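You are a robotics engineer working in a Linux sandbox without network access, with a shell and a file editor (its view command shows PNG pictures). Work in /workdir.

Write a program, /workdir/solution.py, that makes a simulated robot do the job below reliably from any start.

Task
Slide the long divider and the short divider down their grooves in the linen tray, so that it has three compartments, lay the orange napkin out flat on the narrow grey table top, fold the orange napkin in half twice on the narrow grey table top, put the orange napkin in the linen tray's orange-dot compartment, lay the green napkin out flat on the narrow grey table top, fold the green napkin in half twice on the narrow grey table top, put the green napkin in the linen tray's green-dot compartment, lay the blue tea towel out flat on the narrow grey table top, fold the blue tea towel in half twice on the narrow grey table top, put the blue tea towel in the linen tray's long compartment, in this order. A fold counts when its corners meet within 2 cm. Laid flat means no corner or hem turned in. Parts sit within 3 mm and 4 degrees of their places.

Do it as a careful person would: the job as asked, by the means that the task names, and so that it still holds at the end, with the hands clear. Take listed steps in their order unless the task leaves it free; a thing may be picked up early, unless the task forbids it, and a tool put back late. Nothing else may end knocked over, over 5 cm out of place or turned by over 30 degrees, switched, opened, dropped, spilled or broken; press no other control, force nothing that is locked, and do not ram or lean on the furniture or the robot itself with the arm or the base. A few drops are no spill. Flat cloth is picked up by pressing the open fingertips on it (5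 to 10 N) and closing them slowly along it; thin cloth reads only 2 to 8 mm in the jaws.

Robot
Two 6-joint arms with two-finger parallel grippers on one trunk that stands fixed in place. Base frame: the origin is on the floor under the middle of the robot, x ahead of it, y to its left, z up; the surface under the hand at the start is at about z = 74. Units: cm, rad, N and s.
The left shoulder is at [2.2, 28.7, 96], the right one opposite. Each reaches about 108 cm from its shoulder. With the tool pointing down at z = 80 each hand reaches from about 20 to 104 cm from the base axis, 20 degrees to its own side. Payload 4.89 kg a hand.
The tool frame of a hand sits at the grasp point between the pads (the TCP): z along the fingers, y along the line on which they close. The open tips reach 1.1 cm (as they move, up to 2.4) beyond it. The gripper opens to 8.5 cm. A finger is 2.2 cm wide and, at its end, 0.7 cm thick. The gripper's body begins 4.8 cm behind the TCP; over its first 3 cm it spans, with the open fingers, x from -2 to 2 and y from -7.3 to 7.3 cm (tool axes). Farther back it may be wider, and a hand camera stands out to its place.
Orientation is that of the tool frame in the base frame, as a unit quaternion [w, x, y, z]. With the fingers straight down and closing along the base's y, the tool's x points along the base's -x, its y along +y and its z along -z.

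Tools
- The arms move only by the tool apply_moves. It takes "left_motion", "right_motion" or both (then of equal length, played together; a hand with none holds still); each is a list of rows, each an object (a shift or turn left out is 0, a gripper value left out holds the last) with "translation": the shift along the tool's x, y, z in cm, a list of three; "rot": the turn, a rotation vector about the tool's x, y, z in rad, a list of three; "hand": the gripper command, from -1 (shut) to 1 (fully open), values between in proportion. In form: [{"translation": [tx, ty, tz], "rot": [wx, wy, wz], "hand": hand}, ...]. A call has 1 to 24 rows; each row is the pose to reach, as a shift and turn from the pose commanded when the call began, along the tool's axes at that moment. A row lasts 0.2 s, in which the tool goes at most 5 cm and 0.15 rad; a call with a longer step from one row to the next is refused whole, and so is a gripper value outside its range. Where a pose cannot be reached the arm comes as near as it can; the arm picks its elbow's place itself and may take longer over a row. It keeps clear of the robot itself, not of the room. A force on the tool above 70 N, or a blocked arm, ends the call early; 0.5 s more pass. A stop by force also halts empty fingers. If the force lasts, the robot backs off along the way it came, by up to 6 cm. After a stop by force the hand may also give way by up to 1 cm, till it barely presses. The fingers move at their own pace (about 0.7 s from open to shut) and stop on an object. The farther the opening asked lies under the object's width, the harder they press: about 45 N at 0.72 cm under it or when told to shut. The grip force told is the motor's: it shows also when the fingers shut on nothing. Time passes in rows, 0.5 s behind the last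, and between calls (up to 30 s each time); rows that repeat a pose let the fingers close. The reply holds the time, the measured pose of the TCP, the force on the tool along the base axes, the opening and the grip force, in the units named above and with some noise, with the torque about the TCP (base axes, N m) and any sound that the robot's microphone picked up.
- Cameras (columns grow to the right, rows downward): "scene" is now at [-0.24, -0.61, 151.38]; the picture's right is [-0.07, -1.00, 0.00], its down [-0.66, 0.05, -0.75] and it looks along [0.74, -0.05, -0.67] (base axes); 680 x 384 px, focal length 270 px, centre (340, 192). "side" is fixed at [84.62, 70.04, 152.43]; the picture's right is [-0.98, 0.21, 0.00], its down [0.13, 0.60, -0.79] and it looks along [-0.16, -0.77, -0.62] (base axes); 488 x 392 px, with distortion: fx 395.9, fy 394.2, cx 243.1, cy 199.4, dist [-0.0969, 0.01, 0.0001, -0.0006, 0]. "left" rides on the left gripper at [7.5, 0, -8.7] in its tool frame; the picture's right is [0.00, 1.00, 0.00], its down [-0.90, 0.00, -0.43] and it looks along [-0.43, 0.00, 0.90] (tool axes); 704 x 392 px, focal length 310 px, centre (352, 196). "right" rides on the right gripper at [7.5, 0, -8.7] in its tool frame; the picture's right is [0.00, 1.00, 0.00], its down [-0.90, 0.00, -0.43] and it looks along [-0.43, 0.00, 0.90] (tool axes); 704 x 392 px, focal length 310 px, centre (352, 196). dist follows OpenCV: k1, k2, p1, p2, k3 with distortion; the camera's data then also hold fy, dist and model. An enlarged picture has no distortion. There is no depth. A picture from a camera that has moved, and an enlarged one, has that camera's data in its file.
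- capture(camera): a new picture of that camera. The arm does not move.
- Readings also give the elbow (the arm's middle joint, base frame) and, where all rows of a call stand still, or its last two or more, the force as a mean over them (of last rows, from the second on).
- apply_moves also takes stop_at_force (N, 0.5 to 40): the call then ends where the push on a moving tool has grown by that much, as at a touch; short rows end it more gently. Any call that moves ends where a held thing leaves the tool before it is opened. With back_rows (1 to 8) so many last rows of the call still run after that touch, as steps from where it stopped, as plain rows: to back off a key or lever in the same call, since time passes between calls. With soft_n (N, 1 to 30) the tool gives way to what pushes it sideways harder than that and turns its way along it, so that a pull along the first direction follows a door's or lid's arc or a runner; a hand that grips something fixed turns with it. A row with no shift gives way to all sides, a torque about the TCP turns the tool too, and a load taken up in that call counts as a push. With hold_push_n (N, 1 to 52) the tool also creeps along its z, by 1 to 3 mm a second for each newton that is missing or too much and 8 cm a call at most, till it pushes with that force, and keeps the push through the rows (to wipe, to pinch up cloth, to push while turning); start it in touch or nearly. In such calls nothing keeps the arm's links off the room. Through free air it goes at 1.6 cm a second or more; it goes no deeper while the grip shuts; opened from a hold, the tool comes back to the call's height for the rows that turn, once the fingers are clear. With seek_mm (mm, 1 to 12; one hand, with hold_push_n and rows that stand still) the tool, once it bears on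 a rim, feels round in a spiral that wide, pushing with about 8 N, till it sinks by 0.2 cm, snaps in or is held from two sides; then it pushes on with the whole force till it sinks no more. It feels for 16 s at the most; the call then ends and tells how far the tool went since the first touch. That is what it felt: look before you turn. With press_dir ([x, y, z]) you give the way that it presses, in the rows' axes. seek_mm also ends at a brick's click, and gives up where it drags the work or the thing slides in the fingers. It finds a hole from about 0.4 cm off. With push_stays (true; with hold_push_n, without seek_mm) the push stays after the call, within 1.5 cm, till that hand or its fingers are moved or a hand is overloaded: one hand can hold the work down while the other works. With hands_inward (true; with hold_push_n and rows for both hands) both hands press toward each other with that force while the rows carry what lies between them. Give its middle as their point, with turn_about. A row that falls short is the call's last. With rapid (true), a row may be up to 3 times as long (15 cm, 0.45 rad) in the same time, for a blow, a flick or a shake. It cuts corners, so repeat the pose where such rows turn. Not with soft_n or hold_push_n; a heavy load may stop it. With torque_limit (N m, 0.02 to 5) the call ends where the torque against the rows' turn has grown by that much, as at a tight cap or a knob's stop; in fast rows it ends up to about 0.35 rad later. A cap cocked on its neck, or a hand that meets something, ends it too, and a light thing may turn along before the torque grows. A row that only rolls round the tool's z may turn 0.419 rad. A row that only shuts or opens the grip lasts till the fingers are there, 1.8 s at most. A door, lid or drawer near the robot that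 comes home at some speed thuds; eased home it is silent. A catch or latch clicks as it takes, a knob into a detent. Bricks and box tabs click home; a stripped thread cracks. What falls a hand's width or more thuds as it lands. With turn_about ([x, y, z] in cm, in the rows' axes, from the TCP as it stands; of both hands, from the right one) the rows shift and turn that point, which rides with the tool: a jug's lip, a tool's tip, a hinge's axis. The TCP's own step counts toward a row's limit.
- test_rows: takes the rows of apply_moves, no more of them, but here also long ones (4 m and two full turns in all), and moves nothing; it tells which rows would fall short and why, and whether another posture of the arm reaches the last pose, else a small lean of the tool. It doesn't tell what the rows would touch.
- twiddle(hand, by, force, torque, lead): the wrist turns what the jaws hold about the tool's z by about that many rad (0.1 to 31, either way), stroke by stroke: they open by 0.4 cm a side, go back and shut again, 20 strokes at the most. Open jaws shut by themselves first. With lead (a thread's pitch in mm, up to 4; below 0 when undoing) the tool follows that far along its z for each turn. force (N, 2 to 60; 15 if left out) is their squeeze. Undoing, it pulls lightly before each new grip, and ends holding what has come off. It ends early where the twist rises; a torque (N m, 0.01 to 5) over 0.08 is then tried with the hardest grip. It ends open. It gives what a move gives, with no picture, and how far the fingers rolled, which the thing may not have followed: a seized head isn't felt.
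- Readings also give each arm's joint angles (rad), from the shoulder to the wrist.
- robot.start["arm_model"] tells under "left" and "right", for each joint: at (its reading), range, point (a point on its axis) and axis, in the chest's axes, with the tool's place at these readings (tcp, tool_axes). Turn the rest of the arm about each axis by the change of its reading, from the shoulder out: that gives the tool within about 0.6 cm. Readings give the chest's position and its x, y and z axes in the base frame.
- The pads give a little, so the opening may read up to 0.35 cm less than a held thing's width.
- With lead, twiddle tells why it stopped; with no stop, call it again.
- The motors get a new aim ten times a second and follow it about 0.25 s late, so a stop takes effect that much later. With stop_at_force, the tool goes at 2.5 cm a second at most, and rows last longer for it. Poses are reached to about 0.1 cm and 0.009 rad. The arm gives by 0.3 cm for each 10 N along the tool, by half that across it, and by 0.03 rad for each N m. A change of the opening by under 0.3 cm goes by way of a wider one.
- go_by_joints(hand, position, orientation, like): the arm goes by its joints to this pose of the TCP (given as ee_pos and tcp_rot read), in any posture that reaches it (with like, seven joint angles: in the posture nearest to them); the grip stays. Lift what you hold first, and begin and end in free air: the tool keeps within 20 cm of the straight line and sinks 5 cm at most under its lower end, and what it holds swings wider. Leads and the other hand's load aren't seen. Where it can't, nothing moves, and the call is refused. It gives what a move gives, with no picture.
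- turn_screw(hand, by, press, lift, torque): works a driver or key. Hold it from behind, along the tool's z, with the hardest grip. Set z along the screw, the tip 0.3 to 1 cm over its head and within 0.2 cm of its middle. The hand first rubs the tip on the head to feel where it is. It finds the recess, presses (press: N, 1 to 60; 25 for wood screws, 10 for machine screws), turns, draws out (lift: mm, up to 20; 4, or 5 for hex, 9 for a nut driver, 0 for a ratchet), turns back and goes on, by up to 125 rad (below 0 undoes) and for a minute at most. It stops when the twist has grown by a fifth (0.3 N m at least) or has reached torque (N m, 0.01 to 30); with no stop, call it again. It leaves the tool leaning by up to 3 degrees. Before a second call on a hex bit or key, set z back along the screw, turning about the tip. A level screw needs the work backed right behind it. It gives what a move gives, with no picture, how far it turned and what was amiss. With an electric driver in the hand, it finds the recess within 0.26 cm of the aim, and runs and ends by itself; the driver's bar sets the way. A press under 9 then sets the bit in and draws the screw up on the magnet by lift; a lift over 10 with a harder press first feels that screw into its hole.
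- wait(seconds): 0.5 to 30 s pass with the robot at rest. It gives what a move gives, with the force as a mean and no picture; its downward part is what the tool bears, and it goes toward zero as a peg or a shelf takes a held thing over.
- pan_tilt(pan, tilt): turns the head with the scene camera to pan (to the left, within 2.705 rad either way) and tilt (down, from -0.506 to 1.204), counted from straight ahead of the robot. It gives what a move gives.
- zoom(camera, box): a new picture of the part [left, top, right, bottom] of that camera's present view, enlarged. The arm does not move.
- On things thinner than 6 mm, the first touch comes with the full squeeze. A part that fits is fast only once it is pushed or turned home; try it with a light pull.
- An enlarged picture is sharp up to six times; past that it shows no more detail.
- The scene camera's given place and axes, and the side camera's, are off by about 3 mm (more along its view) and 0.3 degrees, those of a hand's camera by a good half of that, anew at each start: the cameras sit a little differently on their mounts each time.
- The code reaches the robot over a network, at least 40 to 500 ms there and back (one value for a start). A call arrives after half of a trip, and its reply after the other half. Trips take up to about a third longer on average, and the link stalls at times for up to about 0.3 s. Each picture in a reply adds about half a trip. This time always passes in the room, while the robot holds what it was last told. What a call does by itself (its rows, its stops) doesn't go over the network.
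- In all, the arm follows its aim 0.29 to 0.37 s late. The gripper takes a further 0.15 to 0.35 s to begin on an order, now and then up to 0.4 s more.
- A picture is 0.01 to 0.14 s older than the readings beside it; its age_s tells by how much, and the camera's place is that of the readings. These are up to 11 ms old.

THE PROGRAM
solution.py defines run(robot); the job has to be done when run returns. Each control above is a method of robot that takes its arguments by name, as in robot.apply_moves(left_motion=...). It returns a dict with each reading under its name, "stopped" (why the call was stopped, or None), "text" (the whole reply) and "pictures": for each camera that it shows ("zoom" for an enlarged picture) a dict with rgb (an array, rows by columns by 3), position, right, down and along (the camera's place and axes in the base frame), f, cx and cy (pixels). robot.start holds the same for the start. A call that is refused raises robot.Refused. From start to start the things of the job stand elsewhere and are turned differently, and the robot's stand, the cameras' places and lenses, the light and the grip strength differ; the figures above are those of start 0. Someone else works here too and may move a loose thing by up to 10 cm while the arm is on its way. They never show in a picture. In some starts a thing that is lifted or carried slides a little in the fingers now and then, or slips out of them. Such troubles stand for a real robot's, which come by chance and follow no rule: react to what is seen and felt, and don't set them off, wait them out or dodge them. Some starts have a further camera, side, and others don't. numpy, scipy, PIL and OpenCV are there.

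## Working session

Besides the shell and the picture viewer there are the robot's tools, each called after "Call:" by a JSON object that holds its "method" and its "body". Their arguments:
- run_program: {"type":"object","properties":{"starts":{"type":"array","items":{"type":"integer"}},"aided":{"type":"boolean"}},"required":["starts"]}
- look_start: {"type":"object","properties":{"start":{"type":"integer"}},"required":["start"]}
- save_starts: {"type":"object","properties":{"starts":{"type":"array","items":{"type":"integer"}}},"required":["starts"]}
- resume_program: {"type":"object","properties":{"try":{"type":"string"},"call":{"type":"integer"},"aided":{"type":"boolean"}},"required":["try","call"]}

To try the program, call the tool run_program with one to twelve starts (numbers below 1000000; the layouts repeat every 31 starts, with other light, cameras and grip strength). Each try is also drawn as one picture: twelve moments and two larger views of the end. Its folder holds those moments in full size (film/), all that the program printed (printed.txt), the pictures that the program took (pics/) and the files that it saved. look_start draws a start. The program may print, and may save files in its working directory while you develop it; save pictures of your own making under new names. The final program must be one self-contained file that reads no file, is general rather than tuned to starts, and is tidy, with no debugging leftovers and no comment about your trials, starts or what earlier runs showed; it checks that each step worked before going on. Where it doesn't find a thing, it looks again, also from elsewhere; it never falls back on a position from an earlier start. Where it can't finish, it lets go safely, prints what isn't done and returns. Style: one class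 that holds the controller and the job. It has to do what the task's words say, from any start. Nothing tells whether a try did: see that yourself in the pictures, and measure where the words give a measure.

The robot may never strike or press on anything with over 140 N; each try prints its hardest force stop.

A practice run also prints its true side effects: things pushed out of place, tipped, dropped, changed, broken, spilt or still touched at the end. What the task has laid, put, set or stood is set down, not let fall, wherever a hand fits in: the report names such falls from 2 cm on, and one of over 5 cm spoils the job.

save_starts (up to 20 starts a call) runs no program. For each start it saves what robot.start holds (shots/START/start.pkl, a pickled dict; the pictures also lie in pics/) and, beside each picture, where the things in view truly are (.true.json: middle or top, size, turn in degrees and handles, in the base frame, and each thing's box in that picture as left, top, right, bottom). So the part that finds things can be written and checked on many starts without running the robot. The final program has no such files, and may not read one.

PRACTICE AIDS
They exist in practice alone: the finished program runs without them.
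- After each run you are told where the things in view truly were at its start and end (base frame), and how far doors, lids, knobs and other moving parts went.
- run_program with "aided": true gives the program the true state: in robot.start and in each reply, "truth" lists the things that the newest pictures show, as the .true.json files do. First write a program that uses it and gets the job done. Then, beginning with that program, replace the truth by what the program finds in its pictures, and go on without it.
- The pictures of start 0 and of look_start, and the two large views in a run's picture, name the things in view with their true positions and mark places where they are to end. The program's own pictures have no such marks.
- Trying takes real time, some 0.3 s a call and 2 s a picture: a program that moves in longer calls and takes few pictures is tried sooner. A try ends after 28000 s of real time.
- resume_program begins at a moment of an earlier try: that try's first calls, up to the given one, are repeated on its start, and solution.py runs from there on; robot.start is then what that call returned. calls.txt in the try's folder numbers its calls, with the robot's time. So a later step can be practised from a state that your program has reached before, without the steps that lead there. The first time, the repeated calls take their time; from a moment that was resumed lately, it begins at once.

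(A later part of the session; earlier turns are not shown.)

View /tmp/a.png

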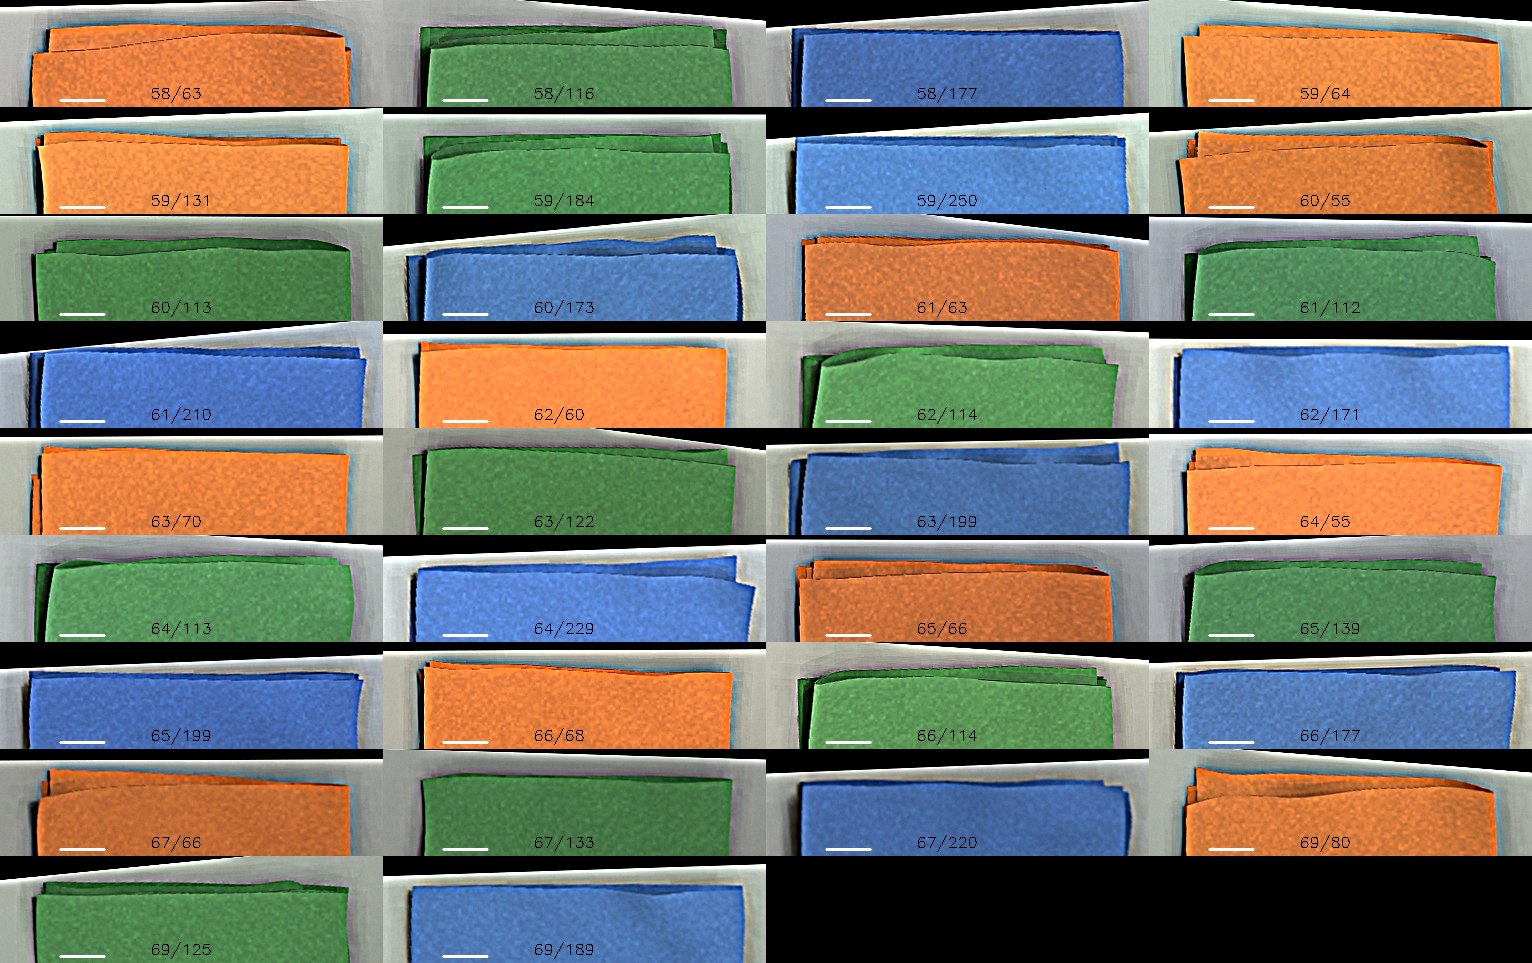

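```bash
cd /workdir && ls && wc -l src/* && cp -r src old/src033 && cat src/a_head.py src/a_view.py
```

```text
build.sh
dev
old
pics
runs
shots
solution.py
src
start0
   215 src/a_head.py
   261 src/a_view.py
   255 src/a_xcloth.py
   240 src/b_motion.py
   364 src/c_rigid.py
   452 src/d_cloth.py
    22 src/drop.py
     5 src/full.py
    63 src/lay.py
   128 src/z_dev.py
  2005 total
"""Fits the dividers into the linen tray, then flattens, folds and stows three cloths.

Lengths are in cm and angles in rad, in the robot's base frame. A hand's pose is the array
[x, y, z, yaw, lean_x, lean_y]: the place of the shut finger tips, the turn about the vertical,
and the way and angle by which the fingers lean from straight down.
"""
from collections import namedtuple
from contextlib import contextmanager, suppress
from itertools import combinations, product

import cv2
import numpy as np
from scipy import ndimage
from scipy.optimize import differential_evolution, least_squares
from scipy.spatial.transform import Rotation

HANDS = ("left", "right")
SIDE = {"left": 1, "right": -1}
OTHER = {"left": "right", "right": "left"}

TIP = 2.4                     # from the TCP to the shut finger tips
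OPEN = 8.5
TOOL_DOWN = np.diag([-1.0, 1.0, -1.0])
CAMERA_AT = np.array([7.5, 0.0, -8.7])
ARM_BASE = {hand: np.array([6.0, 42.0 * SIDE[hand], 96.0]) for hand in HANDS}
UPPER_ARM, FOREARM, WRIST_OFFSET, WRIST_LINK, HAND_LENGTH = 42.5, 39.2, 13.4, 10.0, 26.6
MAX_STRETCH = 79.5            # from the shoulder to the end of the forearm
MAX_ROLL = 2.85               # of the last joint
REST = {hand: np.array([50.0, 32.0 * SIDE[hand], 105.0, 0, 0, 0]) for hand in HANDS}

TABLE_Z, TABLE_FRONT, TABLE_BACK = 74.0, 60.0, 106.5
TRAY_SIZE, TRAY_FLOOR_Z, TRAY_RIM_Z = (38.0, 36.8), 74.6, 79.0
DOTS = {"orange": (-9.45, 8.95), "green": (-9.45, -8.95)}        # in the tray's frame
STAND_SIZE, STAND_FLOOR_Z = (5.4, 15.0), 74.5
DIVIDER_HEIGHT, DIVIDER_CHAMFER, DIVIDER_GRIP = 4.8, 0.45, 3.2
DIVIDER_TOP_Z = STAND_FLOOR_Z + DIVIDER_HEIGHT

# A divider looks alike when turned by its period. Its seat, and its rest (a place to stand it for
# a new grip), are in the tray's frame.
Divider = namedtuple("Divider", "name size ribbed period seat rest")
DIVIDERS = (Divider("long divider", (0.6, 35.0), True, 2 * np.pi, (-0.4, 0, 0), (0, 0, 0.75)),
            Divider("short divider", (0.6, 17.3), False, np.pi, (-9.45, 0, np.pi / 2), (8, 0, 0)))

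# A cloth's compartment is a place in the tray's frame and a size. It waits for its turn at its
# parking place, whose y counts from the table's left end.
Cloth = namedtuple("Cloth", "name colour size compartment room parking")
CLOTHS = (Cloth("orange napkin", "orange", (27.6, 27.6), (*DOTS["orange"], 0), (17.5, 17.3), None),
          Cloth("green napkin", "green", (27.6, 27.6), (*DOTS["green"], 0), (17.5, 17.3), (73, -12)),
          Cloth("blue tea towel", "blue", (29.9, 43.6), (9.05, 0, 0), (18.3, 35.2), (95, -10)))
TOWEL = CLOTHS[-1]
WORK_WIDTH = 44.0             # of free table that it takes to lay out a napkin
PINCH_GAP, PINCH_DEPTH = 4.5, 2.8                          # the opening, and how much of an edge it takes
HEM_X, GRIP_X = TABLE_FRONT - 2.1, TABLE_FRONT - 0.5       # a hem juts out, and is gripped there
HEM_PITCH, HEM_INSET = 1.08, 1.3


class Trouble(Exception):
    """A step did not work out."""


class NotInSight(Trouble):
    """A thing does not show in the pictures."""


# ---------------------------------------------------------------- geometry

def wrap(angle, period=2 * np.pi):
    return (angle + period / 2) % period - period / 2


def norm(vector):
    return np.linalg.norm(vector, axis=-1)


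def unit(vector):
    vector = np.asarray(vector, float)
    return vector / np.maximum(norm(vector), 1e-9)[..., None]


def heading(angle):
    return np.array([np.cos(angle), np.sin(angle)])


def bearing(vector):
    return np.arctan2(vector[..., 1], vector[..., 0])


def cross2(a, b):
    return a[..., 0] * b[..., 1] - a[..., 1] * b[..., 0]


def at_height(points, z):
    points = np.asarray(points, float)[..., :2]
    return np.concatenate([points, np.broadcast_to(z, points.shape[:-1])[..., None]], -1)


def placed(place, points):
    """Points given in the frame of a thing at place = (x, y, yaw), in the base frame."""
    points = np.array(points, float)
    c, s = heading(place[2])
    points[..., :2] = points[..., :2] @ np.array([[c, s], [-s, c]]) + place[:2]
    return points


def compose(place, inner):
    """The place in the base frame of a thing whose place is `inner` in another thing's frame."""
    return np.append(placed(place, inner[:2]), place[2] + inner[2])


def rectangle(length, width):
    return np.array([[1, 1], [-1, 1], [-1, -1], [1, -1]]) * [length / 2, width / 2]


def pose(xy, z, yaw=0.0, lean=(0.0, 0.0)):
    return np.array([xy[0], xy[1], z, yaw, lean[0], lean[1]], float)


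def shifted(poses, dx=0.0, dy=0.0, dz=0.0):
    return poses + np.array([dx, dy, dz, 0, 0, 0])


def tool_axes(poses):
    """Rotation matrices of the tool frame."""
    poses = np.asarray(poses, float)
    zero = np.zeros_like(poses[..., 0])
    lean = Rotation.from_rotvec(np.stack([poses[..., 5], -poses[..., 4], zero], -1))
    turn = Rotation.from_rotvec(np.stack([zero, zero, poses[..., 3]], -1))
    return (lean * turn).as_matrix() @ TOOL_DOWN


def pose_of(hand, tcp, axes):
    """The pose of a hand whose tool frame has this origin and these axes."""
    along = axes[:, 2]
    lean = unit(along[:2]) * np.arctan2(norm(along[:2]), -along[2])
    turn = Rotation.from_rotvec([-lean[1], lean[0], 0]).as_matrix() @ axes @ TOOL_DOWN
    tips = tcp + TIP * along
    outward = arm_bearing(hand, tips - HAND_LENGTH * along)
    return pose(tips, tips[2], outward + wrap(bearing(turn[:, 0]) - outward), lean)


def arm_bearing(hand, wrist):
    """The direction of the upright plane in which the arm lies with its wrist there."""
    offset = np.asarray(wrist)[..., :2] - ARM_BASE[hand][:2]
    return bearing(offset) + SIDE[hand] * np.arcsin(np.minimum(1, WRIST_OFFSET / norm(offset)))


Arm = namedtuple("Arm", "axes wrist link outward sideways stretch roll")


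def arm_at(hand, poses):
    """How the arm stands at these poses."""
    axes = tool_axes(poses)
    wrist = poses[..., :3] - HAND_LENGTH * axes[..., 2]
    angle = arm_bearing(hand, wrist)
    outward = at_height(np.moveaxis(heading(angle), 0, -1), 0.0)
    sideways = np.cross([0, 0, 1], outward)
    link = unit(np.cross(axes[..., 2], sideways))
    end = wrist - WRIST_LINK * link - ARM_BASE[hand]
    stretch = np.hypot((end * outward).sum(-1), end[..., 2])
    roll = np.arctan2((link * axes[..., 1]).sum(-1), -(link * axes[..., 0]).sum(-1))
    rough = angle - poses[..., 3]
    return Arm(axes, wrist, link, outward, sideways * SIDE[hand], stretch, rough + wrap(roll - rough))


def within_reach(hand, poses):
    """These poses, with the fingers leaning outward wherever the arm would fall short."""
    poses = np.array(poses, float)
    for _ in range(12):
        excess = np.maximum(arm_at(hand, poses).stretch - MAX_STRETCH, 0)
        if np.all(excess < 0.1):
            break
        away = unit(poses[..., :2] - ARM_BASE[hand][:2])
        poses[..., 4:] += away * np.minimum(excess / 25, 0.2)[..., None]
    return poses


def farthest_x(hand, y, radius):
    """The x at this y that lies so far from the arm's base."""
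    return ARM_BASE[hand][0] + np.sqrt(max(radius ** 2 - (y - ARM_BASE[hand][1]) ** 2, 0))


def handy_yaw(hand, xy, yaw, period=2 * np.pi):
    """The equivalent of this yaw that rolls the wrist least."""
    outward = arm_bearing(hand, xy)
    return outward + wrap(yaw - outward, period)


def arm_spheres(hand, poses, gap):
    """Centres and radii of spheres that cover the hand, the wrist and the forearm."""
    arm = arm_at(hand, poses)
    parts = [(7.5, 0, -11.1, 2.7), (4.5, 0, -14, 2.0), (0, 0, -11.5, 3.8), (0, 0, -15.5, 4.2),
             (0, 0, -20, 4.3), (0, 0, -25, 5.5), (0, 0, -29, 5.5)]
    for side in (1, -1):
        parts += [(0, side * (gap / 2 + 0.4), -1.3, 1.2), (0, side * (gap / 2 + 1.2), -4.5, 1.5),
                  (0, side * (4.4 + 0.11 * gap), -9, 2.1)]
    parts = np.array(parts)
    centres = poses[..., None, :3] + parts[:, :3] @ np.swapaxes(arm.axes, -1, -2)
    joint = arm.wrist - WRIST_LINK * arm.link
    end = joint + WRIST_OFFSET * arm.sideways
    span = unit(end - ARM_BASE[hand])
    upward = np.cross(span, arm.sideways * SIDE[hand])
    bend = np.arccos(np.clip((arm.stretch ** 2 + FOREARM ** 2 - UPPER_ARM ** 2)
                             / (2 * arm.stretch * FOREARM), -1, 1))[..., None]
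    to_elbow = np.sin(bend) * upward - np.cos(bend) * span
    links = [joint + 4 * arm.link, joint - 2 * arm.link, (joint + end) / 2, end]
    links += [end + k * to_elbow for k in (7, 14, 21, 28)]
    return (np.concatenate([centres, np.stack(links, -2)], -2),
            np.concatenate([parts[:, 3], [5.5] * 4, [4.8] * 4]))


def arm_clearance(left, right, gap=OPEN):
    """The least distance between the two arms at these poses."""
    (a, a_radii), (b, b_radii) = arm_spheres("left", left, gap), arm_spheres("right", right, gap)
    return (norm(a[..., None, :] - b[..., None, :, :]) - a_radii[:, None] - b_radii).min((-1, -2))



# ---------------------------------------------------------------- pictures

COLOURS = {                   # ranges of hue and saturation
    "wood": ((29, 66), (0.24, 0.8)),
    "brown": ((8, 29), (0.22, 0.64)),
    "orange": ((8, 30.5), (0.42, 1.0)),
    "green": ((85, 165), (0.22, 1.0)),
    "blue": ((207, 250), (0.28, 1.0)),
}


def white_balance(rgb):
    """Channel gains that turn the nearly grey parts of a picture grey."""
    pixels = rgb[::3, ::3].reshape(-1, 3).astype(np.float32)
    pixels = pixels[(pixels.min(1) > 50) & (pixels.max(1) < 235)]
    gains = np.ones(3, np.float32)
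    for limit in (0.3, 0.12):
        greys = pixels * gains
        greys = greys[greys.min(1) > (1 - limit) * greys.max(1)]
        if len(greys) > 100:
            gains /= np.median(greys / greys.mean(1, keepdims=True), 0)
    return gains


class View:
    """A picture with its camera. `mount` corrects the camera's place (a shift and a turn)."""

    def __init__(self, picture, white, mount):
        self.rgb = picture["rgb"].astype(np.float32) * white / 255
        smooth = cv2.GaussianBlur(self.rgb, (0, 0), 0.7)
        self.hue, self.saturation, self.value = cv2.split(cv2.cvtColor(smooth, cv2.COLOR_RGB2HSV))
        red, green, blue = cv2.split(smooth)
        self.tints = {"wood": np.maximum([red - green, (red + green) / 2 - blue], 0),
                      "brown": np.maximum([red - green - 0.6 * abs(green - blue)], 0)}
        self.focal = picture["f"]
        self.centre = np.array([picture["cx"], picture["cy"]]) - 0.5
        self.told_position = np.array(picture["position"], float)
        self.told_axes = np.array([picture[k] for k in ("right", "down", "along")], float).T
        self.clear = np.ones(self.hue.shape, bool)
        self.darkest = 0.08                             # darker pixels have no colour
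        self.correct(mount)

    def correct(self, mount):
        self.position = self.told_position + self.told_axes @ mount[:3]
        self.axes = self.told_axes @ Rotation.from_rotvec(mount[3:]).as_matrix()

    def project(self, points):
        local = (np.asarray(points) - self.position) @ self.axes
        return self.centre + self.focal * local[..., :2] / np.maximum(local[..., 2:], 1e-3)

    def rays(self, pixels):
        return unit(at_height((np.asarray(pixels) - self.centre) / self.focal, 1.0) @ self.axes.T)

    def on_plane(self, pixels, z):
        rays = self.rays(pixels)
        return self.position[:2] + rays[..., :2] * (z - self.position[2]) / np.minimum(rays[..., 2:], -1e-3)

    def sample(self, image, pixels, outside=0.0):
        coordinates = np.moveaxis(np.asarray(pixels)[..., ::-1], -1, 0)
        return ndimage.map_coordinates(np.asarray(image, np.float32), coordinates, order=1, cval=outside)

    def sees(self, points):
        return self.sample(self.clear, self.project(points)) > 0.5

    def mask(self, colour):
        """The pixels of this colour; for "edge", those where the brightness changes sharply."""
        if colour == "edge":
            return ndimage.gaussian_gradient_magnitude(np.log(self.value + 0.05), 1.0) > 0.03
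        (hue_from, hue_to), (least, most) = COLOURS[colour]
        if colour == "orange":                          # turns yellowish where it is overexposed
            hue_to = hue_to + 14 * ((self.value > 0.95) & (self.saturation > 0.53))
        return ((self.hue >= hue_from) & (self.hue <= hue_to) & (self.value > self.darkest)
                & (self.saturation >= least) & (self.saturation <= most))

    def share(self, colour, points):
        """The share of these points that shows this colour."""
        return self.sample(self.mask(colour), self.project(points)).mean()

    def hide_fingers(self, shut=False):
        """Marks where a hand camera's own fingers cover the picture."""
        rays = (np.stack(np.indices(self.hue.shape)[::-1], -1) - self.centre) / self.focal
        across, down = abs(rays[..., 0]), rays[..., 1]
        if shut:
            self.clear &= down < np.clip(across - 0.1, 0.05, 0.28)
        else:
            self.clear &= (across < 0.33) | (down < np.clip(0.13 + 0.75 * (across - 0.45), 0.13, 0.42))

    def hide_box(self, place, size, low, high):
        corners = np.concatenate([at_height(placed(place, rectangle(*size)), z) for z in (low, high)])
        hull = cv2.convexHull(self.project(corners).round().astype(np.int32))
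        self.clear &= cv2.fillConvexPoly(np.zeros(self.clear.shape, np.uint8), hull, 1) == 0

    def hide_spheres(self, centres, radii):
        rays = self.rays(np.stack(np.indices(self.hue.shape)[::-1], -1))
        for offset, radius in zip(centres - self.position, radii):
            self.clear &= rays @ offset < np.sqrt(max(offset @ offset - radius ** 2, 0))


# ---------------------------------------------------------------- finding rigid things

CELL = 0.25                   # of the maps of the table
MAP_ORIGIN = np.array([52.0, -110.0])
MAP = np.stack(np.meshgrid(np.arange(240), np.arange(640), indexing="ij"), -1) * CELL + MAP_ORIGIN


def beyond(place, size, points):
    """How far points lie outside a rectangle; below zero inside it."""
    local = placed([0, 0, -place[2]], np.asarray(points)[..., :2] - place[:2])
    return (abs(local) - np.array(size[:2]) / 2).max(-1)


def colour_map(views, colour, z, unseen=0.5):
    """For each cell of the map, how well the views agree that it has this colour at height z."""
    points = at_height(MAP, z)
    total, count = np.full(MAP.shape[:2], 0.001 * unseen), np.full(MAP.shape[:2], 0.001)
    for view in views:
        seen = view.sees(points)
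        total += seen * view.sample(view.mask(colour), view.project(points))
        count += seen
    return (total / count).astype(np.float32)


def match_rectangle(image, size, margin, step):
    """The place where a rectangle stands out best from its surroundings in a map, and how well."""
    half = int((np.hypot(*size[:2]) / 2 + margin + 2) / CELL)
    points = np.stack(np.mgrid[-half:half + 1, -half:half + 1], -1) * CELL
    best = (-np.inf, None)
    for yaw in np.arange(0, np.pi, step):
        distance = beyond(np.array([0, 0, yaw]), size, points)
        inside = (distance < 0.05) & (distance > -3)
        outside = (distance > margin) & (distance < margin + 1.5)
        kernel = (inside / inside.sum() - outside / outside.sum()).astype(np.float32)
        scores = cv2.filter2D(image, -1, kernel, borderType=cv2.BORDER_REPLICATE)
        cell = np.unravel_index(scores.argmax(), scores.shape)
        if scores[cell] > best[0]:
            best = (scores[cell], np.append(MAP[cell], yaw))
    return best[1], best[0]


def box_outline(view, place, size, low, high):
    """Points on the edges that bound a box in a view, and the edges' directions, in its frame."""
    corners = rectangle(*size)
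    camera = placed([0, 0, -place[2]], view.position[:2] - place[:2])
    points, directions = [], []
    for start, end in zip(corners, np.roll(corners, -1, 0)):
        count = max(int(norm(end - start)), 5)
        along = start + np.linspace(0, 1, count + 4)[2:-2, None] * (end - start)
        points.append(at_height(along, high if cross2(end - start, camera - start) > 0 else low))
        directions.append(at_height(np.tile(unit(end - start), (count, 1)), 0.0))
    return np.concatenate(points), np.concatenate(directions)


def find_edges(view, colour, points, directions, reach):
    """The strongest changes of a colour within `reach` cm across an anticlockwise outline; where it
    fades counts most. Returns which points have one, its pixels, and the outline's normals there."""
    pixels = view.project(points)
    normals = unit(view.project(points + 0.1 * directions) - pixels)[:, ::-1] * [-1, 1]
    scale = view.focal / norm(points - view.position)
    offsets = np.linspace(-1, 1, 61) * (reach * scale[:, None] + 2)
    lines = pixels[:, None] + offsets[..., None] * normals[:, None]
    profiles = np.stack([view.sample(channel, lines, np.nan) for channel in view.tints[colour]], -1)
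    changes = np.nan_to_num(np.gradient(profiles, axis=1)) / np.diff(offsets)[:, :1, None]
    slopes = norm(changes) * np.where(changes[..., 0] + changes[..., -1] / 2 < 0, 1, 0.3)
    peak = slopes.max(1, keepdims=True)
    near = abs(offsets - np.take_along_axis(offsets, slopes.argmax(1)[:, None], 1)) < 2
    weights = np.maximum(slopes - 0.5 * peak, 0) * near + 1e-12
    found = (peak[:, 0] > 0.012) & (view.sample(view.clear, lines).min(1) > 0.5)
    shift = (weights * offsets).sum(1) / weights.sum(1)
    return found, (pixels + shift[:, None] * normals)[found], normals[found]


def fit_box(views, colour, place, size, low, high, reaches, slack=0.02, mount=None):
    """Refines a box's place on its edges in the views, and with it the camera's mount if one is
    given. Its size may be off by about `slack`. Returns place, size and the share of seen edges that fit."""
    def misses(values):
        result = []
        for view, points, pixels, normals in edges:
            if mount is not None:
                view.correct(values[5:])
            model = placed(values, points * [*values[3:5], 1])
            result.append(((view.project(model) - pixels) * normals).sum(1))
        return np.concatenate(result + [(values - expected) / spread[:len(values)]])

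    spread = np.array([100, 100, 100, slack, slack, 0.2, 0.2, 0.3, 0.004, 0.004, 0.004])
    values = np.array([*place, *size, *([] if mount is None else mount)], float)
    expected = np.where(np.arange(len(values)) < 5, values, 0)
    for reach in reaches:
        edges, total = [], 0
        for view in views:
            points, directions = box_outline(view, values, values[3:5], low, high)
            found, pixels, normals = find_edges(view, colour, placed(values, points),
                                                placed([0, 0, values[2]], directions), reach)
            edges.append((view, points[found] / [*values[3:5], 1], pixels, normals))
            total += view.sees(placed(values, points)).sum()
        values = least_squares(misses, values, loss="cauchy", f_scale=0.3 + 3 * reach, x_scale="jac").x
    fitting = (abs(misses(values)[:-len(values)]) < 1.2).sum() / max(total, 20)
    if mount is not None:
        mount[:] = values[5:]
    return values[:3], values[3:5], fitting


def centre_between_ends(view, place, length, z):
    """Measures both ends of a thin strip along its y. Returns its place and its length."""
    ends = []
    for side in (1, -1):
        points = at_height(placed(place, np.linspace([-0.15, length / 2], [0.15, length / 2], 5) * side), z)
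        directions = at_height(np.tile(-side * heading(place[2]), (5, 1)), 0.0)
        found, pixels, _ = find_edges(view, "brown", points, directions, 1.3)
        if not found.any():
            return place, 0.0
        ends.append(np.median((view.on_plane(pixels, z) - place[:2]) @ heading(place[2] + np.pi / 2)))
    return compose(place, (0, np.mean(ends), 0)), ends[0] - ends[1]


def measure_upright(view, divider, place):
    """The exact place of an upright divider (any ribs toward its -x) seen from above, or None."""
    z = DIVIDER_TOP_Z - DIVIDER_CHAMFER
    place, size, fitting = fit_box([view], "brown", place, divider.size, z, z, (1.5, 1.5, 0.5, 0.25), 0.5)
    leaning = (size[0] - divider.size[0]) / 2
    place, length = max((centre_between_ends(view, compose(place, (x, 0, 0)), size[1], z)
                         for x in (-leaning, leaning)), key=lambda result: result[1])
    if fitting < 0.5 or size[0] < 0.3 or abs(length / divider.size[1] - 1) > 0.03:
        return None
    lines = [at_height(placed(place, np.linspace([x, -1.3], [x, 1.3], 21)), DIVIDER_TOP_Z) for x in (-0.65, 0.65)]
    contrasts = [np.ptp(view.sample(view.value, view.project(line))) for line in lines]
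    return place + [0, 0, np.pi * np.argmax(contrasts)]


def fit_plate(views, guess, length):
    """The pose of a divider that lies anyhow near a guess: its middle, and as columns the directions
    of its thickness, length and height. Also returns the share of it that shows as brown."""
    def points(values):
        axes = Rotation.from_euler("ZXY", values[3:].T).as_matrix()
        return values[:3].T[..., None, :] + grid @ np.swapaxes(axes, -1, -2), axes

    def misfit(values):
        plate, axes = points(values)
        return -sum(view.sample(weight, view.project(plate)).mean(-1)
                    * (0.15 + abs((unit(values[:3].T - view.position) * axes[..., 0]).sum(-1)))
                    for view, weight in zip(views, weights))

    grid = np.array(list(product([0], np.linspace(-0.5, 0.5, 24) * length, np.linspace(-0.5, 0.5, 7) * DIVIDER_HEIGHT)))
    weights = [(view.clear * (view.mask("brown") - 0.35)).astype(np.float32) for view in views]
    expected = np.array([*guess[:2], TABLE_Z + 4, guess[2], 0, 0])
    spread = np.array([10, 10, 4, 0.8, 0.6, 1.9])
    values = differential_evolution(misfit, list(zip(expected - spread, expected + spread)), popsize=40, maxiter=150,
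                                    tol=0.003, seed=0, polish=False, vectorized=True, updating="deferred").x
    plate, axes = points(values)
    return values[:3], axes, np.mean([view.share("brown", plate) for view in views])


def clearest_offset(views, colours, place, size, offsets):
    """Of these offsets along a place's y, the first where a rectangle shows least of these colours
    to both sides of its middle."""
    footprint = np.stack(np.meshgrid(*[np.linspace(-side / 2, side / 2, 12) for side in size]), -1)
    footprint = footprint[abs(footprint[..., 0]) > 0.6]
    return min(offsets, key=lambda offset: round(20 * sum(
        view.share(colour, at_height(placed(place, footprint + [0, offset]), TABLE_Z + 2))
        for view in views for colour in colours)))
```

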